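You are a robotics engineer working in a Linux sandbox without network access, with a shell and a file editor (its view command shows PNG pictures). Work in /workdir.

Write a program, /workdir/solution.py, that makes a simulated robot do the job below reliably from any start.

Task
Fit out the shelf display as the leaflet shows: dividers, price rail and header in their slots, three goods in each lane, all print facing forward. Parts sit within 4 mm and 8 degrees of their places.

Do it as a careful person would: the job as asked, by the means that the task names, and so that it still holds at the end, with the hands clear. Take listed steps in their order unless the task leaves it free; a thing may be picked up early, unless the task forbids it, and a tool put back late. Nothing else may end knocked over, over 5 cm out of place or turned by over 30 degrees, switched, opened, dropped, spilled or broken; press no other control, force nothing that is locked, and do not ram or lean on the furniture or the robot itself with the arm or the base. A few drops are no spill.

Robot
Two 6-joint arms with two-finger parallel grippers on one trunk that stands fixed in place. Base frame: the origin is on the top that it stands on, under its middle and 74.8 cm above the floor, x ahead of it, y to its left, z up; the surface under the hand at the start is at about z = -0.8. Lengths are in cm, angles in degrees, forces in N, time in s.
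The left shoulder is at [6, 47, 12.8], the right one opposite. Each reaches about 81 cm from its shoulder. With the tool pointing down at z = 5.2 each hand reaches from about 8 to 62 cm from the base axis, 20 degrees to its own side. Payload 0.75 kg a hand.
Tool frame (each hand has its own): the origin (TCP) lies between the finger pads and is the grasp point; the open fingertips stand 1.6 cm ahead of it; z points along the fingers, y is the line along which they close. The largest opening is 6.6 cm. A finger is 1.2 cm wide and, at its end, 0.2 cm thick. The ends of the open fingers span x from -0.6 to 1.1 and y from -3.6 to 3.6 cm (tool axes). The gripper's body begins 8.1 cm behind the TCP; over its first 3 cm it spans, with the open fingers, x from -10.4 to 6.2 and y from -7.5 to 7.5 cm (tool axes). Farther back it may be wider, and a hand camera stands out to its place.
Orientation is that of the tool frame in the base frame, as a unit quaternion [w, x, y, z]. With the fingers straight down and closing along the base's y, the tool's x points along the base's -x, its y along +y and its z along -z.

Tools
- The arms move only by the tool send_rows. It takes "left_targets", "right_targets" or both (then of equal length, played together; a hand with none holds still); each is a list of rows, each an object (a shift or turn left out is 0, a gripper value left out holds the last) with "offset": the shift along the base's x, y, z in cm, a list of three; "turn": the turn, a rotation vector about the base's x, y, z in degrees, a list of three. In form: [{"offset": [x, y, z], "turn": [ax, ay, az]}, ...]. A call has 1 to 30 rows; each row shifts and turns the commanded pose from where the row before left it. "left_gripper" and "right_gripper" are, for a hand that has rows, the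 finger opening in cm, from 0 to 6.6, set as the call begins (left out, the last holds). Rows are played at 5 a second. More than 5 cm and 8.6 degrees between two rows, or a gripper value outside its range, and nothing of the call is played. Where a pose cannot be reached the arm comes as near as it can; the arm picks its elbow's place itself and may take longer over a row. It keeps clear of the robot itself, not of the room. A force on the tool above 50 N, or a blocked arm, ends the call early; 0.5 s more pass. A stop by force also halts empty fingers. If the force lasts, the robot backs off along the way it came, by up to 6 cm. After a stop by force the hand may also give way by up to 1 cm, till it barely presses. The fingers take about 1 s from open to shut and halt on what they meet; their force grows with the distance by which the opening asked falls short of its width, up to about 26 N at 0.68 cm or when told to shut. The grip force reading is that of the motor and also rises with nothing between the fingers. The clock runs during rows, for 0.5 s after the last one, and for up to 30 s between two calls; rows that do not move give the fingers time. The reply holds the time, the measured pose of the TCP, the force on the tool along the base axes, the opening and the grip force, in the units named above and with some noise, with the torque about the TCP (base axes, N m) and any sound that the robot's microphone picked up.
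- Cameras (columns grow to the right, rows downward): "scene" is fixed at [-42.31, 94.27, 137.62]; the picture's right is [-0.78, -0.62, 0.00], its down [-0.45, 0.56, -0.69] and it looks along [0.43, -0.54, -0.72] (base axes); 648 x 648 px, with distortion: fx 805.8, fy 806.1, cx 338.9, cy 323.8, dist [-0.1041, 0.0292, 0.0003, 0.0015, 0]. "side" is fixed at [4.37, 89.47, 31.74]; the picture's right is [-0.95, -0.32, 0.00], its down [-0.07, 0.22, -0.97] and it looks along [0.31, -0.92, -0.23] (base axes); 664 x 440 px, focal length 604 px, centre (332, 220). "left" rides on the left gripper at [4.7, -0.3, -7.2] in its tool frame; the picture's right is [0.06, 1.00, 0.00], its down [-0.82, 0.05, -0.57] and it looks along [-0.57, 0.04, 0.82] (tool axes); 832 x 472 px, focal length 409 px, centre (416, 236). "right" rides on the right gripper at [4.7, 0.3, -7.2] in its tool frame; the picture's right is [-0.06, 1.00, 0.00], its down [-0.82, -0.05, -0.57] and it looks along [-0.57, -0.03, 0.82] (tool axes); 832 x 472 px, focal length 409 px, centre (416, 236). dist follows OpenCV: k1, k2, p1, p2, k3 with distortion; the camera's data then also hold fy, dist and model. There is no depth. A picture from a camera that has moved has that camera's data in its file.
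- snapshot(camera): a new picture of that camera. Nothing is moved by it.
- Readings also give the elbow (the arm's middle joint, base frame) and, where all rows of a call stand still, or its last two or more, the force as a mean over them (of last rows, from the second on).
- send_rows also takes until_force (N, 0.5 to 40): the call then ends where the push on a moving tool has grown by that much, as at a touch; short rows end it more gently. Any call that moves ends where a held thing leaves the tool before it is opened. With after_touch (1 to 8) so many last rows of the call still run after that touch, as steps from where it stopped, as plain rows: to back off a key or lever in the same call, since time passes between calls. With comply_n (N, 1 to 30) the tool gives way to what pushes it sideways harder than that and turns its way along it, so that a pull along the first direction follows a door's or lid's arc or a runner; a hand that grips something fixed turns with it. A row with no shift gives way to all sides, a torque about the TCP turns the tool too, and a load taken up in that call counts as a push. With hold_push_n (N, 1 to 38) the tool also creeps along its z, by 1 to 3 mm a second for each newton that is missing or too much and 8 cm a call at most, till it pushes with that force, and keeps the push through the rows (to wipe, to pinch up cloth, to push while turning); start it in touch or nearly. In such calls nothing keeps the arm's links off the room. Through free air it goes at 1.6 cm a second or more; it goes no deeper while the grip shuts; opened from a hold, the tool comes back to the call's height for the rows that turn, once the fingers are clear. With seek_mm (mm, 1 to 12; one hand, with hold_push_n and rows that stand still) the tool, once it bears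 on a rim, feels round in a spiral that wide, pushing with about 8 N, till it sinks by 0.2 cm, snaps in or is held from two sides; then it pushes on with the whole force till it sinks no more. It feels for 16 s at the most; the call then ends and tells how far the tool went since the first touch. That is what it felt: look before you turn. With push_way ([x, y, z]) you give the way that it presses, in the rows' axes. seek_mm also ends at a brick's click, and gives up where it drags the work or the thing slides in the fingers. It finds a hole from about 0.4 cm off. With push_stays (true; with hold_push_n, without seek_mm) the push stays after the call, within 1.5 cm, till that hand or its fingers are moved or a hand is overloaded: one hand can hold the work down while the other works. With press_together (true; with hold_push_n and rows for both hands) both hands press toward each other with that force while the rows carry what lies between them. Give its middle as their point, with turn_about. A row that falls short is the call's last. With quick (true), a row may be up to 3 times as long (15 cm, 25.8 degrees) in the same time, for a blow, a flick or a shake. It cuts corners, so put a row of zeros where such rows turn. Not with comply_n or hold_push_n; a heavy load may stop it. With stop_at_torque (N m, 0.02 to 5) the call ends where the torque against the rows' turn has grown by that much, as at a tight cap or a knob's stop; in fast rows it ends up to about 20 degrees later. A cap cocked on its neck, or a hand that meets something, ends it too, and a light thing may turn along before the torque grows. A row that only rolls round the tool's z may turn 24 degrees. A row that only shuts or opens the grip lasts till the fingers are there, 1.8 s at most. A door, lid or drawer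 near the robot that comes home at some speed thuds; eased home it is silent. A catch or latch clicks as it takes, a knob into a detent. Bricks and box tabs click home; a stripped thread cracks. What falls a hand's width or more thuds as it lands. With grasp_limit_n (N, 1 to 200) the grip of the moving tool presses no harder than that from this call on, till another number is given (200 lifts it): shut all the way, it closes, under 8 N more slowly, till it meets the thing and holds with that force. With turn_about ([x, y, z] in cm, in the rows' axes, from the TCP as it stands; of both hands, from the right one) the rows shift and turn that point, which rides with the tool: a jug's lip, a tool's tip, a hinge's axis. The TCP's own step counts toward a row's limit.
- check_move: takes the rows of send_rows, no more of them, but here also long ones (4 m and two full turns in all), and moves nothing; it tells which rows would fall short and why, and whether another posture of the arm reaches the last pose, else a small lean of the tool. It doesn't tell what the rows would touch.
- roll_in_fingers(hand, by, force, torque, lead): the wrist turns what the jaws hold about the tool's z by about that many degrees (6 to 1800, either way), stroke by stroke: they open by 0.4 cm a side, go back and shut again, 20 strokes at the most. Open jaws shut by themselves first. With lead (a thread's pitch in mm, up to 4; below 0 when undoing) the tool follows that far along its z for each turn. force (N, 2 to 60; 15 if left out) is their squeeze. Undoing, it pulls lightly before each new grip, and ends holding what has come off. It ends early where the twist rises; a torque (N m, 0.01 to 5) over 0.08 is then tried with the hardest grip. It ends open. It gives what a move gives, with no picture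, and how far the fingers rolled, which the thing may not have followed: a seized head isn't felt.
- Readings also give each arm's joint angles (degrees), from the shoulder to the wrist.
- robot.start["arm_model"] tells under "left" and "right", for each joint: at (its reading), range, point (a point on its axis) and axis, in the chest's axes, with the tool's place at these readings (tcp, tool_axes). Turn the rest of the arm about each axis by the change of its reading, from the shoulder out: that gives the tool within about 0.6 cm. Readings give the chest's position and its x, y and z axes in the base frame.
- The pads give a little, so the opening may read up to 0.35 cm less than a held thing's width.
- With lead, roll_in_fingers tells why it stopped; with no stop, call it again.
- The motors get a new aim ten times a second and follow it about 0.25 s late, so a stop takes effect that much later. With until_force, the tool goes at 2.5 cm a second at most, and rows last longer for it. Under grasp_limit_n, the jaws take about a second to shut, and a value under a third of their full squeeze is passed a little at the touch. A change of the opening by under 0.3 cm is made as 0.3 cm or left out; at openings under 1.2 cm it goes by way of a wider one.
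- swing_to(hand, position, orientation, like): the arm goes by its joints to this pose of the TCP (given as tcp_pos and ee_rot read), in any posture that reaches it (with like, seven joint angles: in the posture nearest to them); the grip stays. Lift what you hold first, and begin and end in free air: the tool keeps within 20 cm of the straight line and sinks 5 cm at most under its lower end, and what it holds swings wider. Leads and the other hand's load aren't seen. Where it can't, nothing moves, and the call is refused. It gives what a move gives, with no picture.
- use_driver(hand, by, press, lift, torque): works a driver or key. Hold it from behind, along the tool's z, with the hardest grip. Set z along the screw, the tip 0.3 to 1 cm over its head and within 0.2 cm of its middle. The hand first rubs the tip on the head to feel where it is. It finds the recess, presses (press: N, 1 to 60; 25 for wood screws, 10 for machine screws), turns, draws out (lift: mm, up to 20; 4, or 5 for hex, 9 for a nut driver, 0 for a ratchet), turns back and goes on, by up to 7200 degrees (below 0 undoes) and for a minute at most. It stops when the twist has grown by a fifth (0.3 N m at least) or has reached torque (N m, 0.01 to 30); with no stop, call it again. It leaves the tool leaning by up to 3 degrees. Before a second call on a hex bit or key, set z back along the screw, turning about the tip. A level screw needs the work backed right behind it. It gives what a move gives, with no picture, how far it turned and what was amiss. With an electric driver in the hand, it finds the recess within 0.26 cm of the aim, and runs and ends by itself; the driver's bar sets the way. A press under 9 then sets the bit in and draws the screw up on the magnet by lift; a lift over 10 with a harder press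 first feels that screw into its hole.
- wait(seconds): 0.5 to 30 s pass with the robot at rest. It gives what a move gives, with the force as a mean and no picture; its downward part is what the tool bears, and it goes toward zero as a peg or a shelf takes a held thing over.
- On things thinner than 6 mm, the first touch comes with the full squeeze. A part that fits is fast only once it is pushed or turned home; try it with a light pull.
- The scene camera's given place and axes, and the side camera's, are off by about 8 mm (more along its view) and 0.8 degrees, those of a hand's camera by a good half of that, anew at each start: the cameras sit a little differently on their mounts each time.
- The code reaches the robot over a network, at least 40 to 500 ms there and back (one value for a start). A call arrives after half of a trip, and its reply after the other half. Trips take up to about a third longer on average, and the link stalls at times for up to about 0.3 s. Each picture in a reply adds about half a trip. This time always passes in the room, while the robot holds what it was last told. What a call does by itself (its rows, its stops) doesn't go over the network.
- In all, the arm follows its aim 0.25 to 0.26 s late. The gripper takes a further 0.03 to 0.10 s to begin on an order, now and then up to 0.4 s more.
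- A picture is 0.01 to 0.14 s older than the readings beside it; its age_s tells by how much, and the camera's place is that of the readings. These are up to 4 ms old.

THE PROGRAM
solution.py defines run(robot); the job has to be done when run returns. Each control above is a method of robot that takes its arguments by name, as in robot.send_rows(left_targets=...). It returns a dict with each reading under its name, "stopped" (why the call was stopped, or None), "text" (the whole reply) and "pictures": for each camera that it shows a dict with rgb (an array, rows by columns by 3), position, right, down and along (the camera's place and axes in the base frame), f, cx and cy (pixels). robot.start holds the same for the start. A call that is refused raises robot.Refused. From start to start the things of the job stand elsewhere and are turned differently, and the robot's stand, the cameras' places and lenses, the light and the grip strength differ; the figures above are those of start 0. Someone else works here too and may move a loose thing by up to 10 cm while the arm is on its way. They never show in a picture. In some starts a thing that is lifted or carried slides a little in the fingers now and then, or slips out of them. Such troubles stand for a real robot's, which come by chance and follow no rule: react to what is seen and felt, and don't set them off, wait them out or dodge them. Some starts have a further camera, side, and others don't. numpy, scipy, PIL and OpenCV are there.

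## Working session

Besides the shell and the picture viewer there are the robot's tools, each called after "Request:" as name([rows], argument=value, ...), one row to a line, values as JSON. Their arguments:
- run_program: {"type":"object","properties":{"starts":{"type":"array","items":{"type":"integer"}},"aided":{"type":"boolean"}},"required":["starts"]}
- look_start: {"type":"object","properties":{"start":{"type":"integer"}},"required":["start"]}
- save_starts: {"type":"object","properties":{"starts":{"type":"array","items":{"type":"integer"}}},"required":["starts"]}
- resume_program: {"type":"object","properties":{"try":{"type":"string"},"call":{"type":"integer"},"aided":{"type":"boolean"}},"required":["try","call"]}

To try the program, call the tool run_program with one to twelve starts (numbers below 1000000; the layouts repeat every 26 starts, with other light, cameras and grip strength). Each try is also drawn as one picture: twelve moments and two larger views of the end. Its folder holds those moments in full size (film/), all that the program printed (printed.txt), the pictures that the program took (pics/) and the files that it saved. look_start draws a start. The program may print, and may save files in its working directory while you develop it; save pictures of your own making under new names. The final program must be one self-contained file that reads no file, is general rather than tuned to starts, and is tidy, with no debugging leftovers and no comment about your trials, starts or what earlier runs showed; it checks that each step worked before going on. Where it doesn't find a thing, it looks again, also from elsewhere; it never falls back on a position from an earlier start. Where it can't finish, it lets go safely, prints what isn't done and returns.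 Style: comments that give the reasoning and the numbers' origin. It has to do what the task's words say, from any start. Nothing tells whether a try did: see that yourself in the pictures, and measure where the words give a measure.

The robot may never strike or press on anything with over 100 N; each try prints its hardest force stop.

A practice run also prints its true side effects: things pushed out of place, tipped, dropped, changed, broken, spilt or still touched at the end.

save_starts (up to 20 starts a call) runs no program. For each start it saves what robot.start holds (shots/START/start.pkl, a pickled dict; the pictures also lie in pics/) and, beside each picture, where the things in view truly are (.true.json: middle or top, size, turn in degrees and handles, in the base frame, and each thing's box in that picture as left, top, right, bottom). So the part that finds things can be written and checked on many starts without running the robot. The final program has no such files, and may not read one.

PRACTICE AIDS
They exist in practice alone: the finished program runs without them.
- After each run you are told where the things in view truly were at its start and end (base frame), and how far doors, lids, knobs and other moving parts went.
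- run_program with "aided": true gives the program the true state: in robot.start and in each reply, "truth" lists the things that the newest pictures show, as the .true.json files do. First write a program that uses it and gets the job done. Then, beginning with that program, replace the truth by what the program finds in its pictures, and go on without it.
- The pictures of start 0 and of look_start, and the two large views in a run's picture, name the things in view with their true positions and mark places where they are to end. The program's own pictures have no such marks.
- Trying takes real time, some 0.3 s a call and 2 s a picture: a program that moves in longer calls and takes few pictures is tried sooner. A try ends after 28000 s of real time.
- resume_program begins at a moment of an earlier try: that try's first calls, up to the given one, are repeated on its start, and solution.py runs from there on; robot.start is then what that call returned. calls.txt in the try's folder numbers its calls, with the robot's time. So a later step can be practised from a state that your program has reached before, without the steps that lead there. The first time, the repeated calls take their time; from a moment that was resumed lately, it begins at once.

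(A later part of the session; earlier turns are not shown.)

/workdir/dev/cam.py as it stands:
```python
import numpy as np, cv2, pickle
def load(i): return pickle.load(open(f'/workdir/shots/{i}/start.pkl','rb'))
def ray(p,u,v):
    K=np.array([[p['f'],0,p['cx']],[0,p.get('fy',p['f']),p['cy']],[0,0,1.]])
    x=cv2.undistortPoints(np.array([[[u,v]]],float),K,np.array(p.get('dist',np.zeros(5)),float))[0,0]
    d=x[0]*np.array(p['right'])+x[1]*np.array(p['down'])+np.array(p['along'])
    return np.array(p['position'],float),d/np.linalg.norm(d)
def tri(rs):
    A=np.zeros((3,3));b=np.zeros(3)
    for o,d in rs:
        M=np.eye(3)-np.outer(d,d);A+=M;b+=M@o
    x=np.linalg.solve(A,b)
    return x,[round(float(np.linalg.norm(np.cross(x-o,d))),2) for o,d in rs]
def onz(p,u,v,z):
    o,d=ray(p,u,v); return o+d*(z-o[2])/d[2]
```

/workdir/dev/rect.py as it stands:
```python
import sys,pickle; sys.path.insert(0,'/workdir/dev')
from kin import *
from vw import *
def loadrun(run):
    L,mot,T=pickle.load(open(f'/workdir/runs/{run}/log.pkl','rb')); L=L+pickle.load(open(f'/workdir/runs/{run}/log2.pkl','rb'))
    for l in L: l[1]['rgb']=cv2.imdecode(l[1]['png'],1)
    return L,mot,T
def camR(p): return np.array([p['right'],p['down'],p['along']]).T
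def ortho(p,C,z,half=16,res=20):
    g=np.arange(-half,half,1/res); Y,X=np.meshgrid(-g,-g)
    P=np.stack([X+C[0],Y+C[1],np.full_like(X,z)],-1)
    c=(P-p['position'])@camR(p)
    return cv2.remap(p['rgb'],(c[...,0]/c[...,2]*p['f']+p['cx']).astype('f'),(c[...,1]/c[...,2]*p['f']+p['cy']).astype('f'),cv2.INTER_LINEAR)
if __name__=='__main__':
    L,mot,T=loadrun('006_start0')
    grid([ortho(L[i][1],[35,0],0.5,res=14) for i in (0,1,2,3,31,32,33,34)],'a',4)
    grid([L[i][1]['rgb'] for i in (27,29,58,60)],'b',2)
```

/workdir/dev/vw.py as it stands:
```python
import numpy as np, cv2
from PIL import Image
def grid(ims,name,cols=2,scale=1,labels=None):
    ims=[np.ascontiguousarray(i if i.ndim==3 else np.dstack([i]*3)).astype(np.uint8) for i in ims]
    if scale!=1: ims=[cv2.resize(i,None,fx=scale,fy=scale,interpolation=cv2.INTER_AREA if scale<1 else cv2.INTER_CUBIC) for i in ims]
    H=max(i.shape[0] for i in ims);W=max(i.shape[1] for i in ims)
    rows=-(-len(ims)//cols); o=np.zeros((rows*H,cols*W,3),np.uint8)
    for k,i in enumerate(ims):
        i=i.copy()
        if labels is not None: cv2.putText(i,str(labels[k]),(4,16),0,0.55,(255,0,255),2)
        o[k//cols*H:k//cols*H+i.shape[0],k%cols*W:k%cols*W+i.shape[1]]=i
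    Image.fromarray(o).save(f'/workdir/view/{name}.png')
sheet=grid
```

```bash
cd /workdir && cat dev/src/d_view.py dev/src/e_calib.py dev/tcal.py
```

```text
# ---------------------------------------------------------------------------
# Pictures. All measuring is done with the two hand cameras.
# ---------------------------------------------------------------------------

# Corners of a finger's outline as its own camera sees it, in tool axes with y counted from
# the pad: outer knee, outer tip, the two ends of the pad's front edge, inner knee.
# They were triangulated from pictures at several openings.
FINGER_OUTLINE = np.array([[1.914, 2.497, -3.7], [0.851, 0.166, 1.6], [1.08, 0.0, 1.58],
                           [-0.131, -0.011, 1.561], [-2.007, 0.508, -3.7]])


class Lens:
    """A hand camera's pinhole model, and the part of its picture that the fingers leave free."""

    def __init__(self, picture):
        self.focal = np.array([picture["f"], picture.get("fy", picture["f"])])
        # The given centre counts from a pixel's corner, array indices from its middle.
        self.centre = np.array([picture["cx"], picture["cy"]]) - 0.5
        self.size = np.array(picture["rgb"].shape[1::-1])
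        self.matrix = np.array([[self.focal[0], 0, self.centre[0]], [0, self.focal[1], self.centre[1]], [0, 0, 1]])
        self.balance = np.ones(3, np.float32)

    def project(self, camera, points):
        local = (points - origin(camera)[..., None, :]) @ camera[..., :3, :3]
        return local[..., :2] / np.maximum(local[..., 2:], 0.05) * self.focal + self.centre

    def free_area(self, mount, gap):
        free = np.zeros(self.size[::-1], np.uint8)
        free[3:-3, 3:-3] = 1
        blade = np.vstack([FINGER_OUTLINE, [[-2.3, 0.5, -5], [-2, 2.7, -5]]])
        knee = np.array(list(itertools.product([-2.3, 2.6], [0.3, 2.7], [-4, -6])))
        for side, part in itertools.product((1, -1), (blade, knee)):
            corners = self.project(mount, (part + [0, gap / 2, 0]) * [1, side, 1])
            hull = cv2.convexHull(corners.round().astype(np.int32))
            cv2.fillConvexPoly(free, hull, 0)
            cv2.polylines(free, [hull], True, 0, 11)
        return free.astype(bool)

    def within(self, area, pixels):
        column, row = np.moveaxis(np.clip(pixels + 0.5, 0, self.size - 1).astype(int), -1, 0)
        return area[row, column]


class View:
    """One picture of a hand camera. Its pose follows the arm's calibration as that improves."""

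    def __init__(self, arm, picture, gap, in_front=()):
        self.arm, self.lens, self.gap, self.in_front = arm, arm.lens, gap, list(in_front)
        self.rgb = np.ascontiguousarray(picture["rgb"])
        if "dist" in picture:
            self.rgb = cv2.undistort(self.rgb, self.lens.matrix, np.asarray(picture["dist"], float))
        self.read_joints = joints_for(arm.shoulder, picture_pose(picture) @ inverse(arm.given_mount))

    @property
    def pose(self):
        return self.arm.camera_at(self.read_joints, self.arm.errors)

    def project(self, points):
        return self.lens.project(self.pose, points)

    def sees(self, points, solids=()):
        area = self.lens.free_area(self.arm.mount, self.gap)
        unhidden = in_sight([*solids, *self.in_front], origin(self.pose), points)
        return self.lens.within(area, self.project(points)) & unhidden

    def colours(self, pixels):
        flat = pixels.reshape(-1, 2)
        # cv2.remap wants a 2-D map with fewer than 2^15 columns.
        padded = np.resize(flat, (len(flat) // 1024 + 1, 1024, 2)).astype(np.float32)
        found = cv2.remap(self.rgb, padded, None, cv2.INTER_LINEAR, borderMode=cv2.BORDER_REPLICATE)
        return found.reshape(-1, 3)[:len(flat)].reshape(*pixels.shape[:-1], 3) * self.lens.balance

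    def find_edges(self, camera, points, tangents, feature, reach, least):
        """Look across the projected edges, `reach` pixels each way, for where `feature` falls.

        Seen in the picture, the high side is on the right of the tangent. Gives which points
        found an edge of at least `least` a pixel, where it lies and its normal.
        """
        pixels = self.lens.project(camera, points)
        along = unit(self.lens.project(camera, points + 0.01 * tangents) - pixels)
        normals = np.stack([along[:, 1], -along[:, 0]], -1)
        steps = np.arange(-reach - 1.5, reach + 1.6, 0.5)
        lines = pixels[:, None] + steps[:, None] * normals[:, None]
        strips = lines + np.array([-1, 0, 1])[:, None, None, None] * along[:, None]
        profile = feature(self.colours(strips).mean(0))
        fall = -2 * ndimage.gaussian_filter1d(profile, 1.2, axis=1, order=1, mode="nearest")
        # Of two like edges the nearer one is the likelier.
        best = (fall * (1 - 0.3 * (steps / reach) ** 2))[:, 3:-3].argmax(1) + 3
        before, peak, after = (fall[np.arange(len(best)), best + k] for k in (-1, 0, 1))
        between = 0.5 * (before - after) / np.minimum(before + after - 2 * peak, -1e-9)
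        found = (peak > least) & (np.abs(between) < 1)
        return found, pixels + (steps[best] + 0.5 * between)[:, None] * normals, normals


def picture_pose(picture):
    pose = shift(*picture["position"])
    axes = np.array([picture["right"], picture["down"], picture["along"]]).T
    pose[:3, :3] = Rotation.from_matrix(axes).as_matrix()
    return pose


class Edges:
    """Model points together with where their edges were found in one view."""

    def __init__(self, view, points, found, pixels, normals):
        self.view, self.share = view, found.mean() if len(found) else 0.0
        self.points, self.pixels, self.normals = points[found], pixels[found], normals[found]

    def misfit(self, camera, scale=1.0):
        """Distances in pixels, with `camera` given in the frame of the model points."""
        return ((self.view.lens.project(camera, self.points * scale) - self.pixels) * self.normals).sum(1)


def along_edge(start, end, count, inset=0.1):
    """Points along an edge, clear of its corners, each with the edge's direction."""
    start, end = np.asarray(start, float), np.asarray(end, float)
    share = np.linspace(inset, 1 - inset, count)[:, None]
    return np.hstack([start + share * (end - start), np.tile(unit(end - start), (count, 1))])


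def darkness(rgb):
    return -rgb.mean(-1)


# ---------------------------------------------------------------------------
# Calibration. The joint readings are off by degrees and the cameras' mounts by
# millimetres, while a slot leaves half a millimetre of play. The slots of the
# display's base make a target from which all of these errors are found, together
# with the base's own place and size.
# ---------------------------------------------------------------------------

# The display's frame lies in the middle of the base's top, x to the back, y to the left.
# Sizes are those of the kit at scale 1, measured from rectified pictures; the whole kit
# is larger or smaller by one common factor, which the calibration finds.
LANE = 6.6
DIVIDER_LINES = (-1.5 * LANE, -0.5 * LANE, 0.5 * LANE, 1.5 * LANE)
RAIL_LINE, HEADER_LINE, BACK_BAR_HEIGHT = -8.096, 8.5, 2.0
BASE_HALF, BASE_THICKNESS = (9.4, 12.2), 1.6
# Each slot: its middle and its half sizes in x and y.
SLOTS = np.array([(x, y, 0, 1.048, 0.192) for y in DIVIDER_LINES for x in (-5, 5)]
                 + [(RAIL_LINE, y, 0, 0.204, 1.059) for y in (-LANE, LANE)]
                 + [(HEADER_LINE, y, BACK_BAR_HEIGHT, 0.177, 1.044) for y in (-LANE, LANE)])

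# Likely sizes of an arm's errors: six joint offsets, the camera mount's shift and turn,
# and how far shoulder, elbow and wrist sag when held out level.
ERROR_SIZES = np.array([1.2, 0.7, 0.7, 4, 3, 4, 0.4, 0.4, 0.4, 0.5, 0.5, 0.5, 0.3, 0.3, 0.3])


def slot_edges():
    rows = []
    for x, y, z, a, b in SLOTS:
        corners = [(x + a, y + b, z), (x + a, y - b, z), (x - a, y - b, z), (x - a, y + b, z)]
        for start, end in zip(corners, corners[1:] + corners[:1]):
            is_long = norm(np.subtract(end, start)) > 1
            rows.append(along_edge(start, end, 6) if is_long else along_edge(start, end, 2, 0.45))
    return np.hsplit(np.vstack(rows), 2)


def finger_edges(gap):
    rows = []
    for first, count, inset in ((0, 8, 0.15), (2, 5, 0.25), (3, 8, 0.1)):
        start, end = FINGER_OUTLINE[first:first + 2] + [0, gap / 2, 0]
        rows += [along_edge(end, start, count, inset), along_edge(start * [1, -1, 1], end * [1, -1, 1], count, inset)]
    return np.hsplit(np.vstack(rows), 2)


def fit_camera(view, camera, points, tangents, reaches, usable, spread):
    """Move `camera` until the model's dark shapes lie on those in the picture."""
    for reach in reaches:
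        found, pixels, normals = view.find_edges(camera, points, tangents, darkness, reach, 4.0)
        seen = view.lens.within(usable, view.lens.project(camera, points))
        edges = Edges(view, points[seen], found[seen], pixels[seen], normals[seen])
        fit = least_squares(lambda six: np.r_[edges.misfit(camera @ motion(six)), six / spread],
                            np.zeros(6), loss="soft_l1", f_scale=reach / 6)
        camera = camera @ motion(fit.x)
    return camera, edges


def slot_blobs(view):
    """Dark marks of a slot's size: their pixels, their places on the table, and which run along x."""
    grey = cv2.GaussianBlur(view.rgb.astype(np.float32).mean(2), (0, 0), 0.8)
    ground = cv2.morphologyEx(grey, cv2.MORPH_CLOSE, np.ones((15, 15)))
    dark = (grey < 0.75 * ground) & view.lens.free_area(view.arm.mount, view.gap)
    labels, _ = ndimage.label(dark, np.ones((3, 3)))
    camera, blobs = view.pose, []
    for number, box in enumerate(ndimage.find_objects(labels), 1):
        pixels = np.argwhere(labels[box] == number)[:, ::-1] + [box[1].start, box[0].start]
        if not 15 < len(pixels) < 900:
            continue
        rays = np.c_[(pixels - view.lens.centre) / view.lens.focal, np.ones(len(pixels))] @ camera[:3, :3].T
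        spots = (origin(camera) - rays * (origin(camera)[Z] - 1.0) / rays[:, 2:])[:, :2]
        spread, axes = np.linalg.eigh(np.cov(spots.T))
        width, length = np.sqrt(12 * np.abs(spread))
        if 1.4 < length < 3.2 and 0.15 < width < 0.8:
            blobs.append((pixels.mean(0), complex(*spots.mean(0)), abs(axes[0, 1]) > 0.707))
    return [np.array(column) for column in zip(*blobs)]


def sight_base(view):
    """The camera's pose in the display's frame at scale 1 and the slots' edges, or None."""
    blobs = slot_blobs(view)
    if not blobs:
        return None
    pixels, spots, lengthwise = blobs
    model = SLOTS[:10, 0] + 1j * SLOTS[:10, 1]
    alike = lengthwise[:, None] == (SLOTS[:10, 3] > 1)
    best, best_gaps = 5.5, None
    for (i, k), (j, m) in itertools.combinations(np.argwhere(alike), 2):
        if i == j or k == m:
            continue
        factor = (spots[i] - spots[j]) / (model[k] - model[m])
        if 0.75 < abs(factor) < 1.3 and abs(np.angle(factor)) < 0.7:
            gaps = np.abs(spots[:, None] - spots[i] - factor * (model - model[k])) + 9 * ~alike
            score = np.maximum(0, 1 - (gaps.min(0) / 1.2) ** 2).sum()
            if score > best:
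                best, best_gaps = score, gaps
    if best_gaps is None:
        return None
    matched = np.flatnonzero(best_gaps.min(0) < 1.2)
    # Six divider slots alone would fit as well one lane over.
    if len(matched) < 7:
        return None
    _, rotation, offset = cv2.solvePnP(SLOTS[matched, :3], pixels[best_gaps.argmin(0)[matched]],
                                       view.lens.matrix, None)
    camera = inverse(motion(np.r_[offset.ravel(), np.degrees(rotation.ravel())]))
    usable = view.lens.free_area(view.arm.mount, view.gap)
    camera, edges = fit_camera(view, camera, *slot_edges(), (4, 2.5, 2), usable, 10.0)
    if len(edges.points) < 70 or np.median(np.abs(edges.misfit(camera))) > 0.45:
        return None
    return camera, edges


def sight_fingers(view):
    """The camera's pose in the tool's frame, from the outline of its own fingers, and those edges."""
    usable = np.zeros(view.rgb.shape[:2], bool)
    usable[8:-8, 8:-8] = True
    spread = np.array([1, 1, 1, 0.1, 0.1, 0.1])
    return fit_camera(view, view.arm.mount, *finger_edges(view.gap), (45, 25, 12, 5, 2.5), usable, spread)


class Calibration:
    def __init__(self, arms):
        self.arms, self.slots, self.fingers = list(arms), [], []
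        self.base = None  # x, y, z, heading and scale of the display

    def add(self, view):
        """Take in a view; tells whether it showed the base."""
        sighting = sight_base(view)
        if sighting is None:
            return False
        camera, edges = sighting
        self.slots.append(edges)
        if self.base is None:
            pose = view.pose @ inverse(camera)
            self.base = np.r_[origin(pose), heading(pose), 1.0]
        mount, edges = sight_fingers(view)
        if edges.share > 0.7 and np.median(np.abs(edges.misfit(mount))) < 0.6:
            self.fingers.append(edges)
        return True

    def count(self, arm):
        return sum(edges.view.arm is arm for edges in self.slots)

    def misfit(self, values):
        errors = dict(zip(self.arms, values[5:].reshape(len(self.arms), -1)))
        to_display = inverse(shift(*values[:3]) @ turn(Z, values[3]))
        parts = []
        for edges in self.slots:
            arm = edges.view.arm
            parts.append(edges.misfit(to_display @ arm.camera_at(edges.view.read_joints, errors[arm]), values[4]))
        for edges in self.fingers:
            arm = edges.view.arm
            parts.append(0.3 * edges.misfit(arm.given_mount @ motion(errors[arm][6:12])))
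        # Stray edges count for little; the factors weigh a pixel against the likely errors.
        pixels = np.arcsinh(np.concatenate(parts) / 0.4)
        return np.r_[pixels, np.ravel([e / ERROR_SIZES for e in errors.values()]), (values[4] - 1) / 0.08]

    def solve(self):
        start = np.r_[self.base, np.ravel([arm.errors for arm in self.arms])]
        values = least_squares(self.misfit, start, x_scale="jac", max_nfev=40).x
        self.base = values[:5]
        for arm, errors in zip(self.arms, values[5:].reshape(len(self.arms), -1)):
            arm.errors = errors
        return shift(*values[:3]) @ turn(Z, values[3]), values[4]
import sys,pickle,time
from rect import loadrun
from vw import sheet
from cam import load
for f in('a_geom','b_solid','d_view','e_calib'): exec(open(f'/workdir/dev/src/{f}.py').read())
np.set_printoptions(suppress=True,precision=3,linewidth=170)
class A:
    def __init__(s,h,st):
        s.shoulder=np.array([6,47 if h=='left' else -47,12.8]); p=st['pictures'][h]; s.lens=Lens(p); s.errors=np.zeros(15)
        T=shift(*st[h+'_tcp_pos']); T[:3,:3]=Rotation.from_matrix(np.array(st['arm_model'][h]['tool_axes']).T).as_matrix()
        s.given_mount=inverse(T)@picture_pose(p)
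    @property
    def mount(s): return s.given_mount@motion(s.errors[6:12])
    def camera_at(s,q,e):
        u,f,w,t=link_poses(s.shoulder,q)
        sag=np.array([0,e[12]*norm(origin(t)[:2]-s.shoulder[:2])/60,e[13]*f[:2,2]@u[:2,0]/norm(u[:2,0]),0,-e[14]*w[2,0],0])
        return link_poses(s.shoulder,q+e[:6]+sag)[3]@s.given_mount@motion(e[6:12])
cals=[]
for n in(0,5):
    L,_,_=loadrun(f'006_start{n}'); st=load(n)
    for sub in(range(0,5),range(5,10),range(10,18),range(0,29)):
        arms={h:A(h,st) for h in('left','right')}; c=Calibration(arms.values()); t=time.time()
        for k,l in enumerate(L):
            if k%31 in sub: c.add(View(arms[l[0]],l[1],l[2][l[0]+'_finger_gap']))
        t1=time.time(); c.solve(); print(n,len(c.slots),len(c.fingers),c.base,round(t1-t,1),round(time.time()-t1,1))
        for a in arms.values(): print('    ',a.errors)
    cals.append(c)
    P=inverse(shift(*c.base[:3])@turn(Z,c.base[3]))
    print(np.array([np.median(np.abs(e.misfit(P@e.view.pose,c.base[4]))) for e in c.slots]).round(2))
    for e in c.fingers[:1]+c.fingers[-1:]: print(e.misfit(e.view.arm.mount).round(1))
```

```bash
cd /workdir && cat dev/base0.py dev/room.py dev/cam.py dev/vw.py dev/truths.py dev/rect.py; cat solution.py
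```

```text
import numpy as np, os, sys, pickle
from scipy.spatial.transform import Rotation as Rot
def qR(q): return Rot.from_quat([q[1],q[2],q[3],q[0]]).as_matrix()
def Rq(R):
    q=Rot.from_matrix(R).as_quat(); return [q[3],q[0],q[1],q[2]]
DOWN=np.diag([-1.,1,-1])
def rz(a): return Rot.from_euler('z',a,degrees=True).as_matrix()
def ry(a): return Rot.from_euler('y',a,degrees=True).as_matrix()
def rx(a): return Rot.from_euler('x',a,degrees=True).as_matrix()
class B:
    def __init__(s,robot):
        s.r=robot; s.last=robot.start
        s.cmd={h:[np.array(s.last[h+'_tcp_pos'],float),qR(s.last[h+'_ee_rot'])] for h in('left','right')}
    def pose(s,h): return np.array(s.last[h+'_tcp_pos'],float),qR(s.last[h+'_ee_rot'])
    def move(s,h,p,R,step=3.,astep=7.,grip=None,**k):
        p=np.array(p,float)
        d=p-s.cmd[h][0]; rv=Rot.from_matrix(R@s.cmd[h][1].T).as_rotvec(degrees=True)
        n=int(max(1,np.ceil(np.linalg.norm(d)/step),np.ceil(np.linalg.norm(rv)/astep)))
        rows=[{'offset':(d/n).tolist(),'turn':(rv/n).tolist()} for _ in range(n)]
        while rows:
            a={h+'_targets':rows[:30]}; rows=rows[30:]
            if grip is not None: a[h+'_gripper']=grip
            s.last=s.r.send_rows(**a,**k)
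        s.cmd[h]=[p,R]
        pp,RR=s.pose(h)
        print('move',h,np.round(p,2),'err',np.round(pp-p,2),np.round(Rot.from_matrix(RR@R.T).as_rotvec(degrees=True),2),'F',s.last[h+'_force'],'t',s.last['t'],s.last['stopped'],'pics',list(s.last.get('pictures',{})))
        return s.last
from cam import *
from kin import *
from vw import *
import json,glob
def truth(i):
    T={}
    for f in glob.glob(f'/workdir/shots/{i}/pics/*.true.json'):
        for t in json.load(open(f))['things']: T[(t['name'],tuple(t['centre']))]=t
    return list(T.values())
def frame(i):
    T=truth(i); r=[t for t in T if t['name']=='price rail'][0]; D=sorted([t['centre'] for t in T if t['name']=='shelf divider'],key=lambda c:c[1])
    yaw=(np.degrees(np.arctan2(D[0][0]-D[-1][0],D[-1][1]-D[0][1]))+r['yaw']+90)/2
    C=np.array(r['centre'])-rz(yaw)@[7.3,29,0]; C[2]=r['foot_top_z'][0]-.5
    return C,yaw
def pj(p,P):
    c=(np.array(P,float)-p['position'])@np.array([p['right'],p['down'],p['along']]).T
    K=np.array([[p['f'],0,p['cx']],[0,p.get('fy',p['f']),p['cy']],[0,0,1.]])
    return cv2.projectPoints(c,np.zeros(3),np.zeros(3),K,np.array(p.get('dist',np.zeros(5)),float))[0][:,0]
if __name__=='__main__':
    ims=[];ids=[i for i in range(26) if i not in(12,)]
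    for i in ids[:24]:
        C,yaw=frame(i); p=load(i)['pictures']['scene']; im=p['rgb'].copy()
        # view of the plane y=-58 of the work frame
        X,Z=np.meshgrid(np.arange(50,-60,-1/3),np.arange(75,-5,-1/3))
        P=np.stack([X,X*0-58,Z],-1).reshape(-1,3)@rz(yaw).T+C
        uv=pj(p,P).reshape(*X.shape,2).astype('f')
        o=cv2.remap(im,uv[...,0],uv[...,1],cv2.INTER_LINEAR)
        for z in(0,35): o[(75-z)*3,::2]=(255,0,0)
        for x in(-20,40): o[::2,(50-x)*3]=(255,0,0)
        ims.append(o)
    grid(ims,'a',6,labels=ids)
import numpy as np, cv2, pickle
def load(i): return pickle.load(open(f'/workdir/shots/{i}/start.pkl','rb'))
def ray(p,u,v):
    K=np.array([[p['f'],0,p['cx']],[0,p.get('fy',p['f']),p['cy']],[0,0,1.]])
    x=cv2.undistortPoints(np.array([[[u,v]]],float),K,np.array(p.get('dist',np.zeros(5)),float))[0,0]
    d=x[0]*np.array(p['right'])+x[1]*np.array(p['down'])+np.array(p['along'])
    return np.array(p['position'],float),d/np.linalg.norm(d)
def tri(rs):
    A=np.zeros((3,3));b=np.zeros(3)
    for o,d in rs:
        M=np.eye(3)-np.outer(d,d);A+=M;b+=M@o
    x=np.linalg.solve(A,b)
    return x,[round(float(np.linalg.norm(np.cross(x-o,d))),2) for o,d in rs]
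def onz(p,u,v,z):
    o,d=ray(p,u,v); return o+d*(z-o[2])/d[2]
import numpy as np, cv2
from PIL import Image
def grid(ims,name,cols=2,scale=1,labels=None):
    ims=[np.ascontiguousarray(i if i.ndim==3 else np.dstack([i]*3)).astype(np.uint8) for i in ims]
    if scale!=1: ims=[cv2.resize(i,None,fx=scale,fy=scale,interpolation=cv2.INTER_AREA if scale<1 else cv2.INTER_CUBIC) for i in ims]
    H=max(i.shape[0] for i in ims);W=max(i.shape[1] for i in ims)
    rows=-(-len(ims)//cols); o=np.zeros((rows*H,cols*W,3),np.uint8)
    for k,i in enumerate(ims):
        i=i.copy()
        if labels is not None: cv2.putText(i,str(labels[k]),(4,16),0,0.55,(255,0,255),2)
        o[k//cols*H:k//cols*H+i.shape[0],k%cols*W:k%cols*W+i.shape[1]]=i
    Image.fromarray(o).save(f'/workdir/view/{name}.png')
sheet=grid
import pickle,glob,os,json,numpy as np
ids=sorted(int(os.path.basename(p)) for p in glob.glob('shots/*') if os.path.exists(p+'/start.pkl'))
for i in ids:
    T={}
    for f in glob.glob(f'shots/{i}/pics/*.true.json'):
        for t in json.load(open(f))['things']:
            T[(t['name'],tuple(t['centre']))]=t
    s=f'{i}: '
    by={}
    for (n,c),t in T.items(): by.setdefault(n,[]).append(t)
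    for n in ['shelf divider','price rail','header board','leaflet']:
        if n in by:
            t=by[n]; t=sorted(t,key=lambda a:a['centre'][1])
            s+=f" {n[:7]} {t[0]['centre']}{'..'+str(t[-1]['centre'][:2]) if len(t)>1 else ''} {t[0]['size']} y{t[0]['yaw']:.0f};"
    print(s)
    s='     '
    for n in ['dish soap bottle','scouring powder can','soap pad box']:
        t=by.get(n,[])
        s+=f" {n[-3:]} {t[0]['size']} z{t[0]['foot_top_z'][0]} "+' '.join(f"({a['centre'][0]:.0f},{a['centre'][1]:.0f},{a['yaw']:.0f})" for a in t)
    print(s, set(by)-{'shelf divider','price rail','header board','leaflet','dish soap bottle','scouring powder can','soap pad box'} or '')
import sys,pickle; sys.path.insert(0,'/workdir/dev')
from kin import *
from vw import *
def loadrun(run):
    L,mot,T=pickle.load(open(f'/workdir/runs/{run}/log.pkl','rb')); L=L+pickle.load(open(f'/workdir/runs/{run}/log2.pkl','rb'))
    for l in L: l[1]['rgb']=cv2.imdecode(l[1]['png'],1)
    return L,mot,T
def camR(p): return np.array([p['right'],p['down'],p['along']]).T
def ortho(p,C,z,half=16,res=20):
    g=np.arange(-half,half,1/res); Y,X=np.meshgrid(-g,-g)
    P=np.stack([X+C[0],Y+C[1],np.full_like(X,z)],-1)
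    c=(P-p['position'])@camR(p)
    return cv2.remap(p['rgb'],(c[...,0]/c[...,2]*p['f']+p['cx']).astype('f'),(c[...,1]/c[...,2]*p['f']+p['cy']).astype('f'),cv2.INTER_LINEAR)
if __name__=='__main__':
    L,mot,T=loadrun('006_start0')
    grid([ortho(L[i][1],[35,0],0.5,res=14) for i in (0,1,2,3,31,32,33,34)],'a',4)
    grid([L[i][1]['rgb'] for i in (27,29,58,60)],'b',2)
import sys; sys.path.insert(0,'/workdir/dev')
from kin import *
import cv2
def run(robot):
    sys.stdout=open('out.txt','w')
    b=B(robot); log=[]
    def strip(w): return {k:v for k,v in w.items() if k not in('pictures','truth','text')}
    def snap(h):
        w=robot.wait(seconds=0.5); r=robot.snapshot(camera=h)
        pic=dict(r['pictures'][h]); pic['png']=cv2.imencode('.png',pic.pop('rgb'))[1]
        log.append((h,pic,strip(w),0))
    b.move('left',[30,14,22],DOWN)
    b.move('right',[28,-8,32],rz(80)@DOWN)
    b.move('right',[28,-6,33],rz(80)@ry(-60)@DOWN)
    for a,g in((0,6.6),(45,6.6),(85,6.6),(85,0),(45,0),(-5,0),(-50,0),(-95,0)):
        b.move('left',[30,14,22],rz(a)@DOWN,grip=g); robot.wait(seconds=1); snap('right')
        if a in(85,-5): snap('side')
    b.move('right',[26,-14,33],rz(100)@ry(-60)@DOWN); snap('right')
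    pickle.dump((log,[],[]),open('log.pkl','wb')); pickle.dump([],open('log2.pkl','wb'))
```

```bash
cd /workdir && python dev/truths.py
```

```text
0:  shelf d [27.9, 23.4, 2.8]..[27.4, 35.6] [15.6, 0.3, 6.2] y2; price r [40.2, 30.0, 1.7] [20.7, 0.3, 4.0] y-88; header  [45.1, 30.2, 10.0] [20.7, 0.3, 20.3] y-88; leaflet [59.5, 1.6, 12.2] [41.2, 18.9, 26.0] y-90;
      tle [5.1, 4.7, 14.4] z-0.8 (27,-20,-115) (32,-32,24) (43,-14,9) can [4.9, 4.9, 12.2] z-0.8 (43,-22,-60) (43,-30,-99) (23,-10,-38) box [5.3, 4.7, 10.1] z-0.8 (17,-27,131) (17,5,-42) (56,-31,20) 
1:  shelf d [29.0, 20.0, 2.8]..[28.9, 31.4] [14.6, 0.3, 5.8] y1; price r [41.7, 25.9, 1.8] [19.4, 0.3, 3.7] y-89; header  [46.2, 26.0, 9.5] [19.4, 0.3, 19.0] y-89; leaflet [60.0, -5.8, 12.4] [40.9, 18.8, 25.8] y-89;
      tle [4.8, 4.4, 13.5] z-0.6 (31,-23,-157) (22,-47,-27) (46,-18,92) can [4.6, 4.6, 11.4] z-0.6 (22,4,48) (34,-34,-90) (53,-33,176) box [4.9, 4.4, 9.5] z-0.6 (29,-42,-173) (17,-31,-97) (43,-42,-166) 
2:  shelf d [33.3, 16.2, 2.7]..[33.5, 27.6] [14.6, 0.3, 5.8] y-1; price r [46.1, 21.6, 1.7] [19.3, 0.3, 3.7] y-91; header  [50.6, 21.6, 9.4] [19.3, 0.3, 18.9] y-91; leaflet [63.3, -10.7, 13.5] [44.9, 20.6, 28.3] y-91;
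      tle [4.7, 4.4, 13.4] z-0.7 (16,-6,-24) (40,-55,-110) (29,-56,-100) can [4.5, 4.5, 11.4] z-0.7 (39,-30,133) (14,-21,179) (25,-15,71) box [4.9, 4.4, 9.5] z-0.7 (25,-31,-27) (48,-31,77) (41,-38,-112) 
3:  shelf d [26.9, 25.2, 3.5]..[25.9, 37.6] [16.0, 0.3, 6.3] y5; price r [38.9, 32.5, 2.3] [21.2, 0.3, 4.0] y-85; header  [43.8, 32.9, 10.8] [21.2, 0.3, 20.7] y-85; leaflet [59.5, 2.1, 12.9] [41.5, 19.0, 26.2] y-85;
      tle [5.2, 4.8, 14.7] z-0.2 (30,-40,22) (19,-33,168) (25,-24,-139) can [5.0, 5.0, 12.4] z-0.2 (13,-3,63) (35,-18,138) (45,-18,58) box [5.4, 4.8, 10.4] z-0.2 (43,-40,-13) (20,-14,56) (53,-34,-7) 
4:  shelf d [32.1, 23.3, 3.0]..[31.4, 35.5] [15.6, 0.3, 6.2] y3; price r [44.3, 30.1, 1.9] [20.7, 0.3, 4.0] y-87; header  [49.1, 30.4, 10.1] [20.7, 0.3, 20.3] y-87; leaflet [64.3, 2.1, 13.1] [43.5, 19.9, 27.5] y-87;
      tle [5.1, 4.7, 14.4] z-0.6 (38,-32,-73) (27,-31,154) (46,-16,22) can [4.9, 4.9, 12.2] z-0.6 (16,7,-178) (22,-3,-108) (46,-24,46) box [5.3, 4.7, 10.1] z-0.6 (17,-23,-56) (34,-20,-111) (59,-38,65) 
5:  shelf d [26.7, 20.4, 3.5]..[26.2, 33.3] [16.6, 0.3, 6.6] y2; price r [38.9, 27.3, 2.4] [22.0, 0.3, 4.2] y-88; header  [44.0, 27.5, 11.1] [22.0, 0.3, 21.5] y-88; leaflet [58.1, -5.1, 13.5] [43.5, 20.0, 27.5] y-89;
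      tle [5.4, 5.0, 15.3] z-0.3 (58,-34,180) (13,-23,136) (25,-48,8) can [5.2, 5.2, 12.9] z-0.3 (10,-8,-97) (20,-37,-11) (40,-31,77) box [5.6, 5.0, 10.8] z-0.3 (38,-22,-77) (31,-37,-124) (42,-42,77) 
6:  shelf d [30.9, 14.6, 3.2]..[32.0, 27.0] [16.0, 0.3, 6.3] y-5; price r [43.9, 19.8, 2.1] [21.2, 0.3, 4.0] y-95; header  [48.9, 19.4, 10.6] [21.2, 0.3, 20.7] y-95; leaflet [55.9, -16.4, 12.0] [39.4, 18.1, 24.9] y-90;
      tle [5.2, 4.8, 14.7] z-0.4 (32,-43,-51) (23,-38,-161) (28,-28,81) can [5.0, 5.0, 12.4] z-0.4 (18,-15,107) (30,-54,-112) (36,-34,-54) box [5.4, 4.8, 10.4] z-0.4 (11,-28,-88) (17,-56,62) (45,-52,11) 
7:  shelf d [17.8, 20.9, 3.3]..[15.0, 32.3] [15.1, 0.3, 6.0] y14; price r [28.7, 29.7, 2.3] [20.0, 0.3, 3.8] y-76; header  [33.2, 30.9, 10.3] [20.0, 0.3, 19.6] y-76;
      tle [4.9, 4.5, 13.9] z-0.1 (20,-12,95) (10,-20,14) (39,-39,148) can [4.7, 4.7, 11.8] z-0.1 (54,-30,-6) (43,-29,169) (18,-40,-47) box [5.1, 4.5, 9.8] z-0.1 (29,-21,177) (43,-8,112) (20,-24,96) {'red price ticket'}
8:  shelf d [25.2, 23.2, 2.5]..[23.0, 34.4] [14.6, 0.3, 5.8] y11; price r [36.6, 31.2, 1.4] [19.4, 0.3, 3.7] y-79; header  [41.1, 32.1, 9.2] [19.4, 0.3, 19.0] y-79; leaflet [60.1, 3.2, 13.4] [45.2, 20.7, 28.6] y-79;
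      tle [4.7, 4.4, 13.5] z-0.9 (40,-17,-95) (48,-48,52) (33,-28,25) can [4.6, 4.6, 11.4] z-0.9 (12,-20,-175) (23,-20,168) (18,-9,151) box [4.9, 4.4, 9.5] z-0.9 (60,-26,-79) (31,-20,-35) (40,-26,63) 
9:  shelf d [27.0, 22.4, 3.5]..[26.4, 34.6] [15.6, 0.3, 6.2] y3; price r [39.2, 29.2, 2.4] [20.7, 0.3, 4.0] y-87; header  [44.1, 29.5, 10.6] [20.7, 0.3, 20.3] y-87; leaflet [60.5, -3.8, 12.9] [41.1, 18.9, 26.0] y-88;
      tle [5.1, 4.7, 14.4] z-0.1 (28,-44,-178) (47,-32,-159) (18,-7,32) can [4.9, 4.9, 12.2] z-0.1 (21,-36,-148) (40,-36,-163) (45,-48,-103) box [5.3, 4.7, 10.2] z-0.1 (27,-24,74) (34,-18,130) (44,-22,-145) 
10:  shelf d [25.0, 22.2, 3.0]..[23.3, 33.5] [14.7, 0.3, 5.8] y9; price r [36.8, 29.7, 2.0] [19.4, 0.3, 3.7] y-81; header  [41.3, 30.4, 9.7] [19.4, 0.3, 19.0] y-81; leaflet [59.2, 0.8, 13.4] [43.5, 20.0, 27.5] y-81;
      tle [4.8, 4.4, 13.5] z-0.4 (45,-36,26) (20,-9,48) (34,-18,-81) can [4.6, 4.6, 11.4] z-0.4 (11,1,79) (22,-18,-165) (49,-50,-166) box [4.9, 4.4, 9.5] z-0.4 (34,-37,20) (54,-28,-142) (42,-20,-20) 
11:  shelf d [22.0, 24.5, 3.4]..[19.5, 36.3] [15.5, 0.3, 6.1] y12; price r [33.1, 33.0, 2.3] [20.6, 0.3, 3.9] y-78; header  [37.8, 34.0, 10.5] [20.6, 0.3, 20.2] y-78; leaflet [56.4, 5.0, 12.8] [41.1, 18.8, 26.0] y-79;
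      tle [5.0, 4.6, 14.3] z-0.2 (35,-40,18) (40,-46,-93) (45,-25,33) can [4.8, 4.8, 12.1] z-0.2 (7,-11,97) (24,-30,-159) (43,-13,38) box [5.2, 4.6, 10.1] z-0.2 (18,-3,-151) (23,-20,-97) (60,-28,124) 
13:  shelf d [27.3, 21.7, 2.6]..[26.8, 33.3] [14.9, 0.3, 5.9] y2; price r [39.7, 28.0, 1.5] [19.7, 0.3, 3.8] y-88; header  [44.4, 28.2, 9.4] [19.7, 0.3, 19.4] y-88; leaflet [58.6, -3.6, 12.6] [42.6, 19.5, 26.9] y-90;
      tle [4.8, 4.5, 13.7] z-0.9 (22,-12,-123) (56,-32,-6) (26,-20,12) can [4.6, 4.6, 11.6] z-0.9 (30,-29,45) (6,-24,134) (45,-40,-93) box [5.0, 4.5, 9.7] z-0.9 (22,-32,-141) (22,-46,-46) (44,-48,57) 
14:  shelf d [30.9, 16.5, 2.9]..[30.7, 28.4] [15.3, 0.3, 6.1] y1; price r [43.4, 22.7, 1.8] [20.2, 0.3, 3.9] y-89; header  [48.1, 22.7, 9.9] [20.2, 0.3, 19.8] y-89; leaflet [61.9, -9.0, 13.7] [45.1, 20.7, 28.5] y-89;
      tle [5.0, 4.6, 14.1] z-0.6 (46,-30,-154) (20,-44,88) (43,-51,13) can [4.8, 4.8, 11.9] z-0.6 (5,-30,-101) (34,-34,22) (16,-18,-161) box [5.2, 4.6, 9.9] z-0.6 (24,-8,-6) (20,-30,2) (33,-46,136) 
15:  shelf d [25.8, 24.0, 2.9]..[23.8, 36.7] [16.5, 0.3, 6.5] y9; price r [37.1, 32.3, 1.7] [21.9, 0.3, 4.2] y-81; header  [42.2, 33.0, 10.5] [21.9, 0.3, 21.5] y-81; leaflet [58.3, 2.0, 12.0] [40.8, 18.7, 25.8] y-82;
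      tle [5.4, 4.9, 15.2] z-0.9 (44,-17,12) (10,-32,37) (13,-6,171) can [5.1, 5.1, 12.9] z-0.9 (51,-32,166) (37,-44,-138) (36,-19,-64) box [5.6, 4.9, 10.7] z-0.9 (36,-30,-93) (58,-43,-164) (15,-17,131) 
16:  shelf d [25.1, 24.9, 2.8]..[23.1, 36.3] [14.9, 0.3, 5.9] y10; price r [36.6, 32.8, 1.7] [19.8, 0.3, 3.8] y-80; header  [41.1, 33.6, 9.6] [19.8, 0.3, 19.4] y-80; leaflet [59.8, 4.5, 13.7] [45.2, 20.7, 28.6] y-80;
      tle [4.8, 4.5, 13.8] z-0.6 (17,3,-61) (13,-11,-2) (42,-14,94) can [4.7, 4.7, 11.6] z-0.6 (21,-40,144) (39,-36,150) (60,-26,-25) box [5.0, 4.5, 9.7] z-0.6 (31,-18,-64) (45,-21,98) (21,-7,-30) 
17:  shelf d [32.0, 12.0, 3.2]..[34.6, 23.2] [14.8, 0.3, 5.9] y-13; price r [45.7, 14.7, 2.2] [19.6, 0.3, 3.7] y-103; header  [50.2, 13.7, 10.0] [19.6, 0.3, 19.2] y-103; leaflet [57.5, -16.2, 13.0] [41.7, 19.1, 26.3] y-103;
      tle [4.8, 4.4, 13.6] z-0.2 (18,-14,96) (27,-33,-134) (-2,-18,-157) can [4.6, 4.6, 11.5] z-0.2 (18,-22,163) (12,-59,131) (-5,-28,60) box [5.0, 4.4, 9.6] z-0.2 (20,0,67) (47,-41,-75) (38,-58,85) 
18:  shelf d [28.3, 24.7, 3.3]..[26.7, 36.0] [14.7, 0.3, 5.8] y8; price r [40.0, 32.2, 2.3] [19.4, 0.3, 3.7] y-82; header  [44.6, 32.8, 10.1] [19.4, 0.3, 19.1] y-82; leaflet [60.1, -1.9, 13.9] [44.1, 20.2, 27.8] y-83;
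      tle [4.8, 4.4, 13.5] z0.0 (35,-48,124) (37,-29,165) (23,5,18) can [4.6, 4.6, 11.4] z0.0 (35,-22,-167) (44,-16,-137) (25,-11,31) box [5.0, 4.4, 9.5] z0.0 (14,-4,116) (11,-15,-103) (43,-39,91) 
19:  shelf d [28.8, 21.2, 3.1]..[28.1, 33.6] [16.0, 0.3, 6.3] y3; price r [40.9, 28.1, 2.0] [21.2, 0.3, 4.1] y-87; header  [45.9, 28.4, 10.5] [21.2, 0.3, 20.8] y-87; leaflet [59.1, -3.5, 11.7] [38.9, 17.8, 24.6] y-84;
      tle [5.2, 4.8, 14.8] z-0.5 (23,-31,-127) (22,-21,136) (17,2,-127) can [5.0, 5.0, 12.5] z-0.5 (44,-23,87) (44,-32,-131) (23,-12,117) box [5.4, 4.8, 10.4] z-0.5 (24,-42,87) (57,-31,-3) (37,-48,-18) 
20:  shelf d [25.8, 18.3, 2.7]..[26.3, 29.8] [14.7, 0.3, 5.8] y-3; price r [38.8, 23.4, 1.7] [19.4, 0.3, 3.7] y-93; header  [43.3, 23.2, 9.4] [19.4, 0.3, 19.1] y-93; leaflet [54.3, -13.2, 13.2] [44.0, 20.2, 27.8] y-91;
      tle [4.8, 4.4, 13.5] z-0.7 (47,-53,104) (15,-32,-54) (37,-33,-136) can [4.6, 4.6, 11.4] z-0.7 (16,-11,-115) (20,-24,52) (46,-43,43) box [5.0, 4.4, 9.5] z-0.7 (38,-20,-9) (30,-20,2) (27,-37,-124) 
21:  shelf d [33.9, 17.5, 3.0]..[34.9, 29.9] [16.0, 0.3, 6.3] y-5; price r [46.9, 22.7, 1.9] [21.2, 0.3, 4.1] y-95; header  [51.9, 22.3, 10.4] [21.2, 0.3, 20.8] y-95; leaflet [63.5, -2.6, 12.6] [42.0, 19.3, 26.5] y-96;
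      tle [5.2, 4.8, 14.8] z-0.7 (29,-55,-174) (29,-23,-1) (46,-28,39) can [5.0, 5.0, 12.5] z-0.7 (22,5,-108) (25,-36,83) (35,-32,-80) box [5.4, 4.8, 10.4] z-0.7 (18,-16,-108) (62,-36,63) (47,-43,-77) 
22:  shelf d [34.6, 12.1, 2.9]..[35.9, 23.3] [14.4, 0.3, 5.7] y-7; price r [47.9, 16.2, 1.9] [19.0, 0.3, 3.6] y-97; header  [52.4, 15.7, 9.5] [19.0, 0.3, 18.7] y-97; leaflet [61.8, -17.7, 13.3] [43.5, 20.0, 27.5] y-97;
      tle [4.7, 4.3, 13.3] z-0.4 (42,-46,-4) (36,-38,-147) (21,-49,172) can [4.5, 4.5, 11.2] z-0.4 (22,-17,-121) (14,-11,21) (55,-49,128) box [4.9, 4.3, 9.3] z-0.4 (27,-32,-44) (13,-31,-76) (44,-30,-24) 
23:  shelf d [31.7, 25.3, 2.4]..[31.0, 36.4] [14.2, 0.3, 5.6] y3; price r [44.1, 31.6, 1.4] [18.8, 0.3, 3.6] y-87; header  [48.6, 31.9, 8.9] [18.8, 0.3, 18.5] y-87; leaflet [62.5, -1.6, 11.9] [40.4, 18.5, 25.5] y-84;
      tle [4.6, 4.2, 13.1] z-0.9 (25,-45,-74) (10,-10,-128) (42,-36,44) can [4.4, 4.4, 11.1] z-0.9 (21,-9,115) (60,-32,157) (43,-24,121) box [4.8, 4.2, 9.2] z-0.9 (22,9,-174) (34,-15,61) (31,-34,68) 
24:  shelf d [29.0, 25.2, 3.2]..[27.5, 36.2] [14.3, 0.3, 5.6] y8; price r [40.9, 32.3, 2.2] [18.9, 0.3, 3.6] y-82; header  [45.4, 32.9, 9.7] [18.9, 0.3, 18.5] y-82; leaflet [59.6, 2.6, 12.8] [40.9, 18.7, 25.8] y-85;
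      tle [4.6, 4.3, 13.1] z-0.1 (45,-25,-83) (21,-36,-133) (42,-44,1) can [4.4, 4.4, 11.1] z-0.1 (30,-41,-71) (51,-33,31) (25,-20,-41) box [4.8, 4.3, 9.3] z-0.1 (21,-10,-57) (39,-17,32) (60,-29,63) 
25:  shelf d [29.1, 18.0, 2.8]..[28.1, 29.7] [15.1, 0.3, 6.0] y5; price r [41.2, 25.0, 1.7] [20.0, 0.3, 3.8] y-85; header  [45.9, 25.4, 9.7] [20.0, 0.3, 19.6] y-85; leaflet [61.7, -7.2, 13.5] [44.8, 20.6, 28.3] y-84;
      tle [4.9, 4.5, 13.9] z-0.7 (15,-10,23) (27,-27,-90) (46,-52,171) can [4.7, 4.7, 11.8] z-0.7 (24,-1,-20) (35,-49,-102) (25,-37,21) box [5.1, 4.5, 9.8] z-0.7 (21,-19,166) (42,-25,-151) (23,-51,50) 
```

View /workdir/start0/pics/000_scene.png

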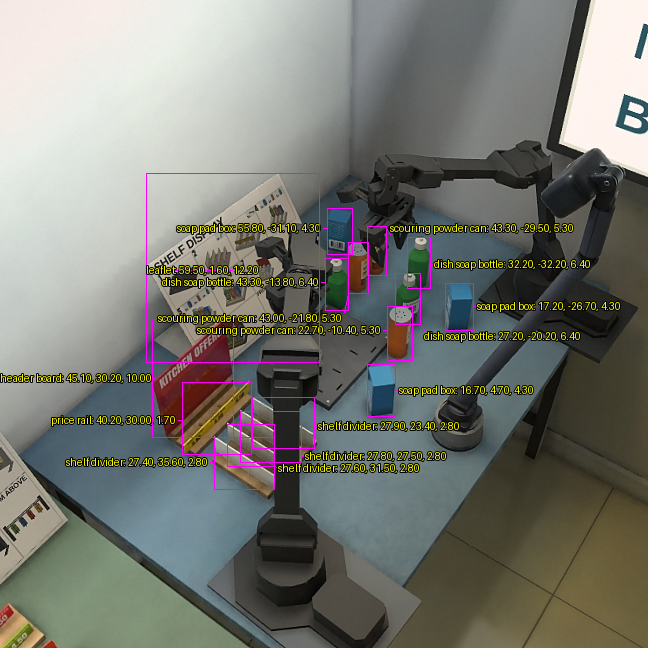

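```bash
cd /workdir && cat dev/kin.py dev/servo.py dev/sv2.py | head -150; cat shots/0/pics/*scene.true.json | head -c 1500
```

```text
import numpy as np
from scipy.spatial.transform import Rotation as Rot
from base0 import *
SG={'left':-1,'right':1}
SH={'left':np.array([6,47,12.8]),'right':np.array([6,-47,12.8])}
L1=np.hypot(30,5.955); A1=np.degrees(np.arctan2(5.955,30)); L2=30.; L3=19.97
def fk(h,q):
    q1,q2,_,q3,q4,q5,q6=q; s=SG[h]
    R=rz(s*q1); e=SH[h]+R@ry(q2+A1)@[0,0,L1]
    R=R@ry(q2+q3); w=e+R@[0,0,L2]
    R=R@rz(s*q4)@ry(q5)@rz(s*q6)
    return w+R@[0,0,L3],R,e,w
def ik(h,p,R):
    s=SG[h]; w=np.array(p)-L3*R[:,2]-SH[h]
    a=np.degrees(np.arctan2(w[1],w[0])); r=np.hypot(w[0],w[1]); d=np.linalg.norm(w)
    if d>L1+L2-0.3: return None
    e=np.degrees(np.arctan2(r,w[2])); b=np.degrees(np.arccos((L1*L1+d*d-L2*L2)/(2*L1*d))); c=np.degrees(np.arccos((L2*L2+d*d-L1*L1)/(2*L2*d)))
    q2=e-b-A1; q3=e+c-q2
    M=(rz(a)@ry(q2+q3)).T@R
    q4,q5,q6=Rot.from_matrix(M).as_euler('ZYZ',degrees=True)
    return np.array([s*a,q2,0,q3,s*q4,q5,s*q6])
if __name__=='__main__':
    import pickle
    for i in (0,3,7,22):
        d=pickle.load(open(f'/workdir/shots/{i}/start.pkl','rb'))
        for h in SG:
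            m=d['arm_model'][h]; p,R,e,w=fk(h,m['at'])
            print(i,h,m['at'],np.round(p-d[h+'_tcp_pos'],2),np.round(Rot.from_matrix(R@qR(d[h+'_ee_rot']).T).as_rotvec(degrees=True),2),np.round(ik(h,d[h+'_tcp_pos'],qR(d[h+'_ee_rot']))-m['at'],2))
            P=d['pictures'][h]; Rt=np.array(m['tool_axes']).T; Rc=np.array([P['right'],P['down'],P['along']]).T
            print('   cam',np.round(Rt.T@(P['position']-d[h+'_tcp_pos']),3),np.round((Rt.T@Rc).T,4).tolist(),P['f'])
import sys,pickle; sys.path.insert(0,'/workdir/dev')
from kin import *
np.set_printoptions(suppress=True,precision=2,linewidth=160)
J=[0,1,3,4,5,6]
for run in sys.argv[1:]:
    _,mot,T=pickle.load(open(f'/workdir/runs/{run}/log.pkl','rb'))
    E={'left':[],'right':[]}; prev={}
    for k,(h,p,R,r) in enumerate(mot):
        qc=ik(h,p,R); qm=np.array(r[h+'_joint angles'])
        if h in prev and not 34<=k<106: E[h].append(((qc-prev[h])[J],(qm-qc)[J]))
        prev[h]=qc
    for h in E:
        d=np.array([e[0] for e in E[h]]); e=np.array([e[1] for e in E[h]])
        print(run,h)
        for sg in(1,-1):
            print('  dir',sg,' '.join(f"{e[sg*d[:,j]>4,j].mean():6.2f}±{e[sg*d[:,j]>4,j].std():.2f}" for j in range(6)))
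    q0=ik('left',mot[33][1],mot[33][2])
    print('start',(np.array(mot[33][3]['left_joint angles'])-q0)[J])
    for n,j in enumerate(J):
        print('joint',j,np.array([mot[34+12*n+i][3]['left_joint angles'][j]-q0[j] for i in range(-1,12)]))
import pickle,glob,numpy as np
np.set_printoptions(suppress=True,precision=2,linewidth=400)
m=pickle.load(open(sorted(glob.glob('runs/*/log.pkl'))[-1],'rb'))
J=[0,1,3,4,5,6]
tri=[x for x in m if x[0]=='tri']
for j in J: print(j,' '.join(str(int(round(x[2][j]*100 if j<4 else x[2][j]*10))) for x in tri))
for t in('step','dith1','dith2','ramp','hold'):
    e=np.array([(x[2]-x[1])[J] for x in m if x[0]==t]); print(t,e.mean(0),e.std(0))
print([x[3]['t'] for x in m[:5]])
{"time_s": 0.0, "things": [{"name": "shelf divider", "centre": [27.4, 35.6, 2.8], "size": [15.6, 0.3, 6.2], "yaw": 2.0, "tilt": 0, "foot_top_z": [-0.3, 5.9], "box": [214, 437, 274, 489]}, {"name": "shelf divider", "centre": [27.6, 31.5, 2.8], "size": [15.6, 0.3, 6.2], "yaw": 2.0, "tilt": 0, "foot_top_z": [-0.3, 5.9], "box": [227, 424, 274, 466]}, {"name": "shelf divider", "centre": [27.8, 27.5, 2.8], "size": [15.6, 0.3, 6.2], "yaw": 2.0, "tilt": 0, "foot_top_z": [-0.3, 5.9], "box": [240, 411, 301, 462]}, {"name": "shelf divider", "centre": [27.9, 23.4, 2.8], "size": [15.6, 0.3, 6.2], "yaw": 2.0, "tilt": 0, "foot_top_z": [-0.3, 5.9], "box": [252, 397, 314, 448]}, {"name": "price rail", "centre": [40.2, 30.0, 1.7], "size": [20.7, 0.3, 4.0], "yaw": -88.0, "tilt": 0, "foot_top_z": [-0.3, 3.7], "box": [182, 382, 251, 454]}, {"name": "header board", "centre": [45.1, 30.2, 10.0], "size": [20.7, 0.3, 20.3], "yaw": -88.0, "tilt": 0, "foot_top_z": [-0.2, 20.1], "box": [152, 319, 233, 437]}, {"name": "dish soap bottle", "centre": [27.2, -20.2, 6.4], "size": [5.1, 4.7, 14.4], "yaw":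 -115.0, "tilt": 0, "foot_top_z": [-0.8, 13.6], "box": [395, 273, 420, 324]}, {"name": "dish soap bottle", "centre": [32.2, -32.2, 6.4], "size": [5.1, 4.7, 14.4], "yaw": 24.0, "tilt": 0, "foot_top_z": [-0.8, 13.6], "box": [407, 237, 430, 288]}, {"name": "dish soap bottle", "centre": [43.3, -13.8, 6.4], "size": [5.1, 4.7, 14.4], "yaw": 9.0, "tilt": 0, "foot_top_z": [-0.8, 13.6], "box": [325, 258, 348, 310]}, {"
```

```bash
cd /workdir/dev && ls ../runs/005_start0 ../runs/004_start0 && python -c "
import pickle,cv2,numpy as np
from vw import sheet
L=pickle.load(open('/workdir/runs/005_start0/log.pkl','rb'))
print(type(L),len(L))
l=L[0]; print(type(l),len(l)); print([type(x) for x in l]); print(l[1].keys())
ims=[l[1]['rgb'] for l in L]
sheet(ims,'a',4,0.5,labels=range(len(ims)))
"
```

```text
../runs/004_start0:
calls.txt
film.png
printed.txt
solution.py

../runs/005_start0:
calls.txt
film
film.png
log.pkl
pics
printed.txt
solution.py
<class 'list'> 11
<class 'tuple'> 3
[<class 'str'>, <class 'dict'>, <class 'dict'>]
dict_keys(['position', 'right', 'down', 'along', 'f', 'cx', 'cy', 'age_s', 'rgb'])
```

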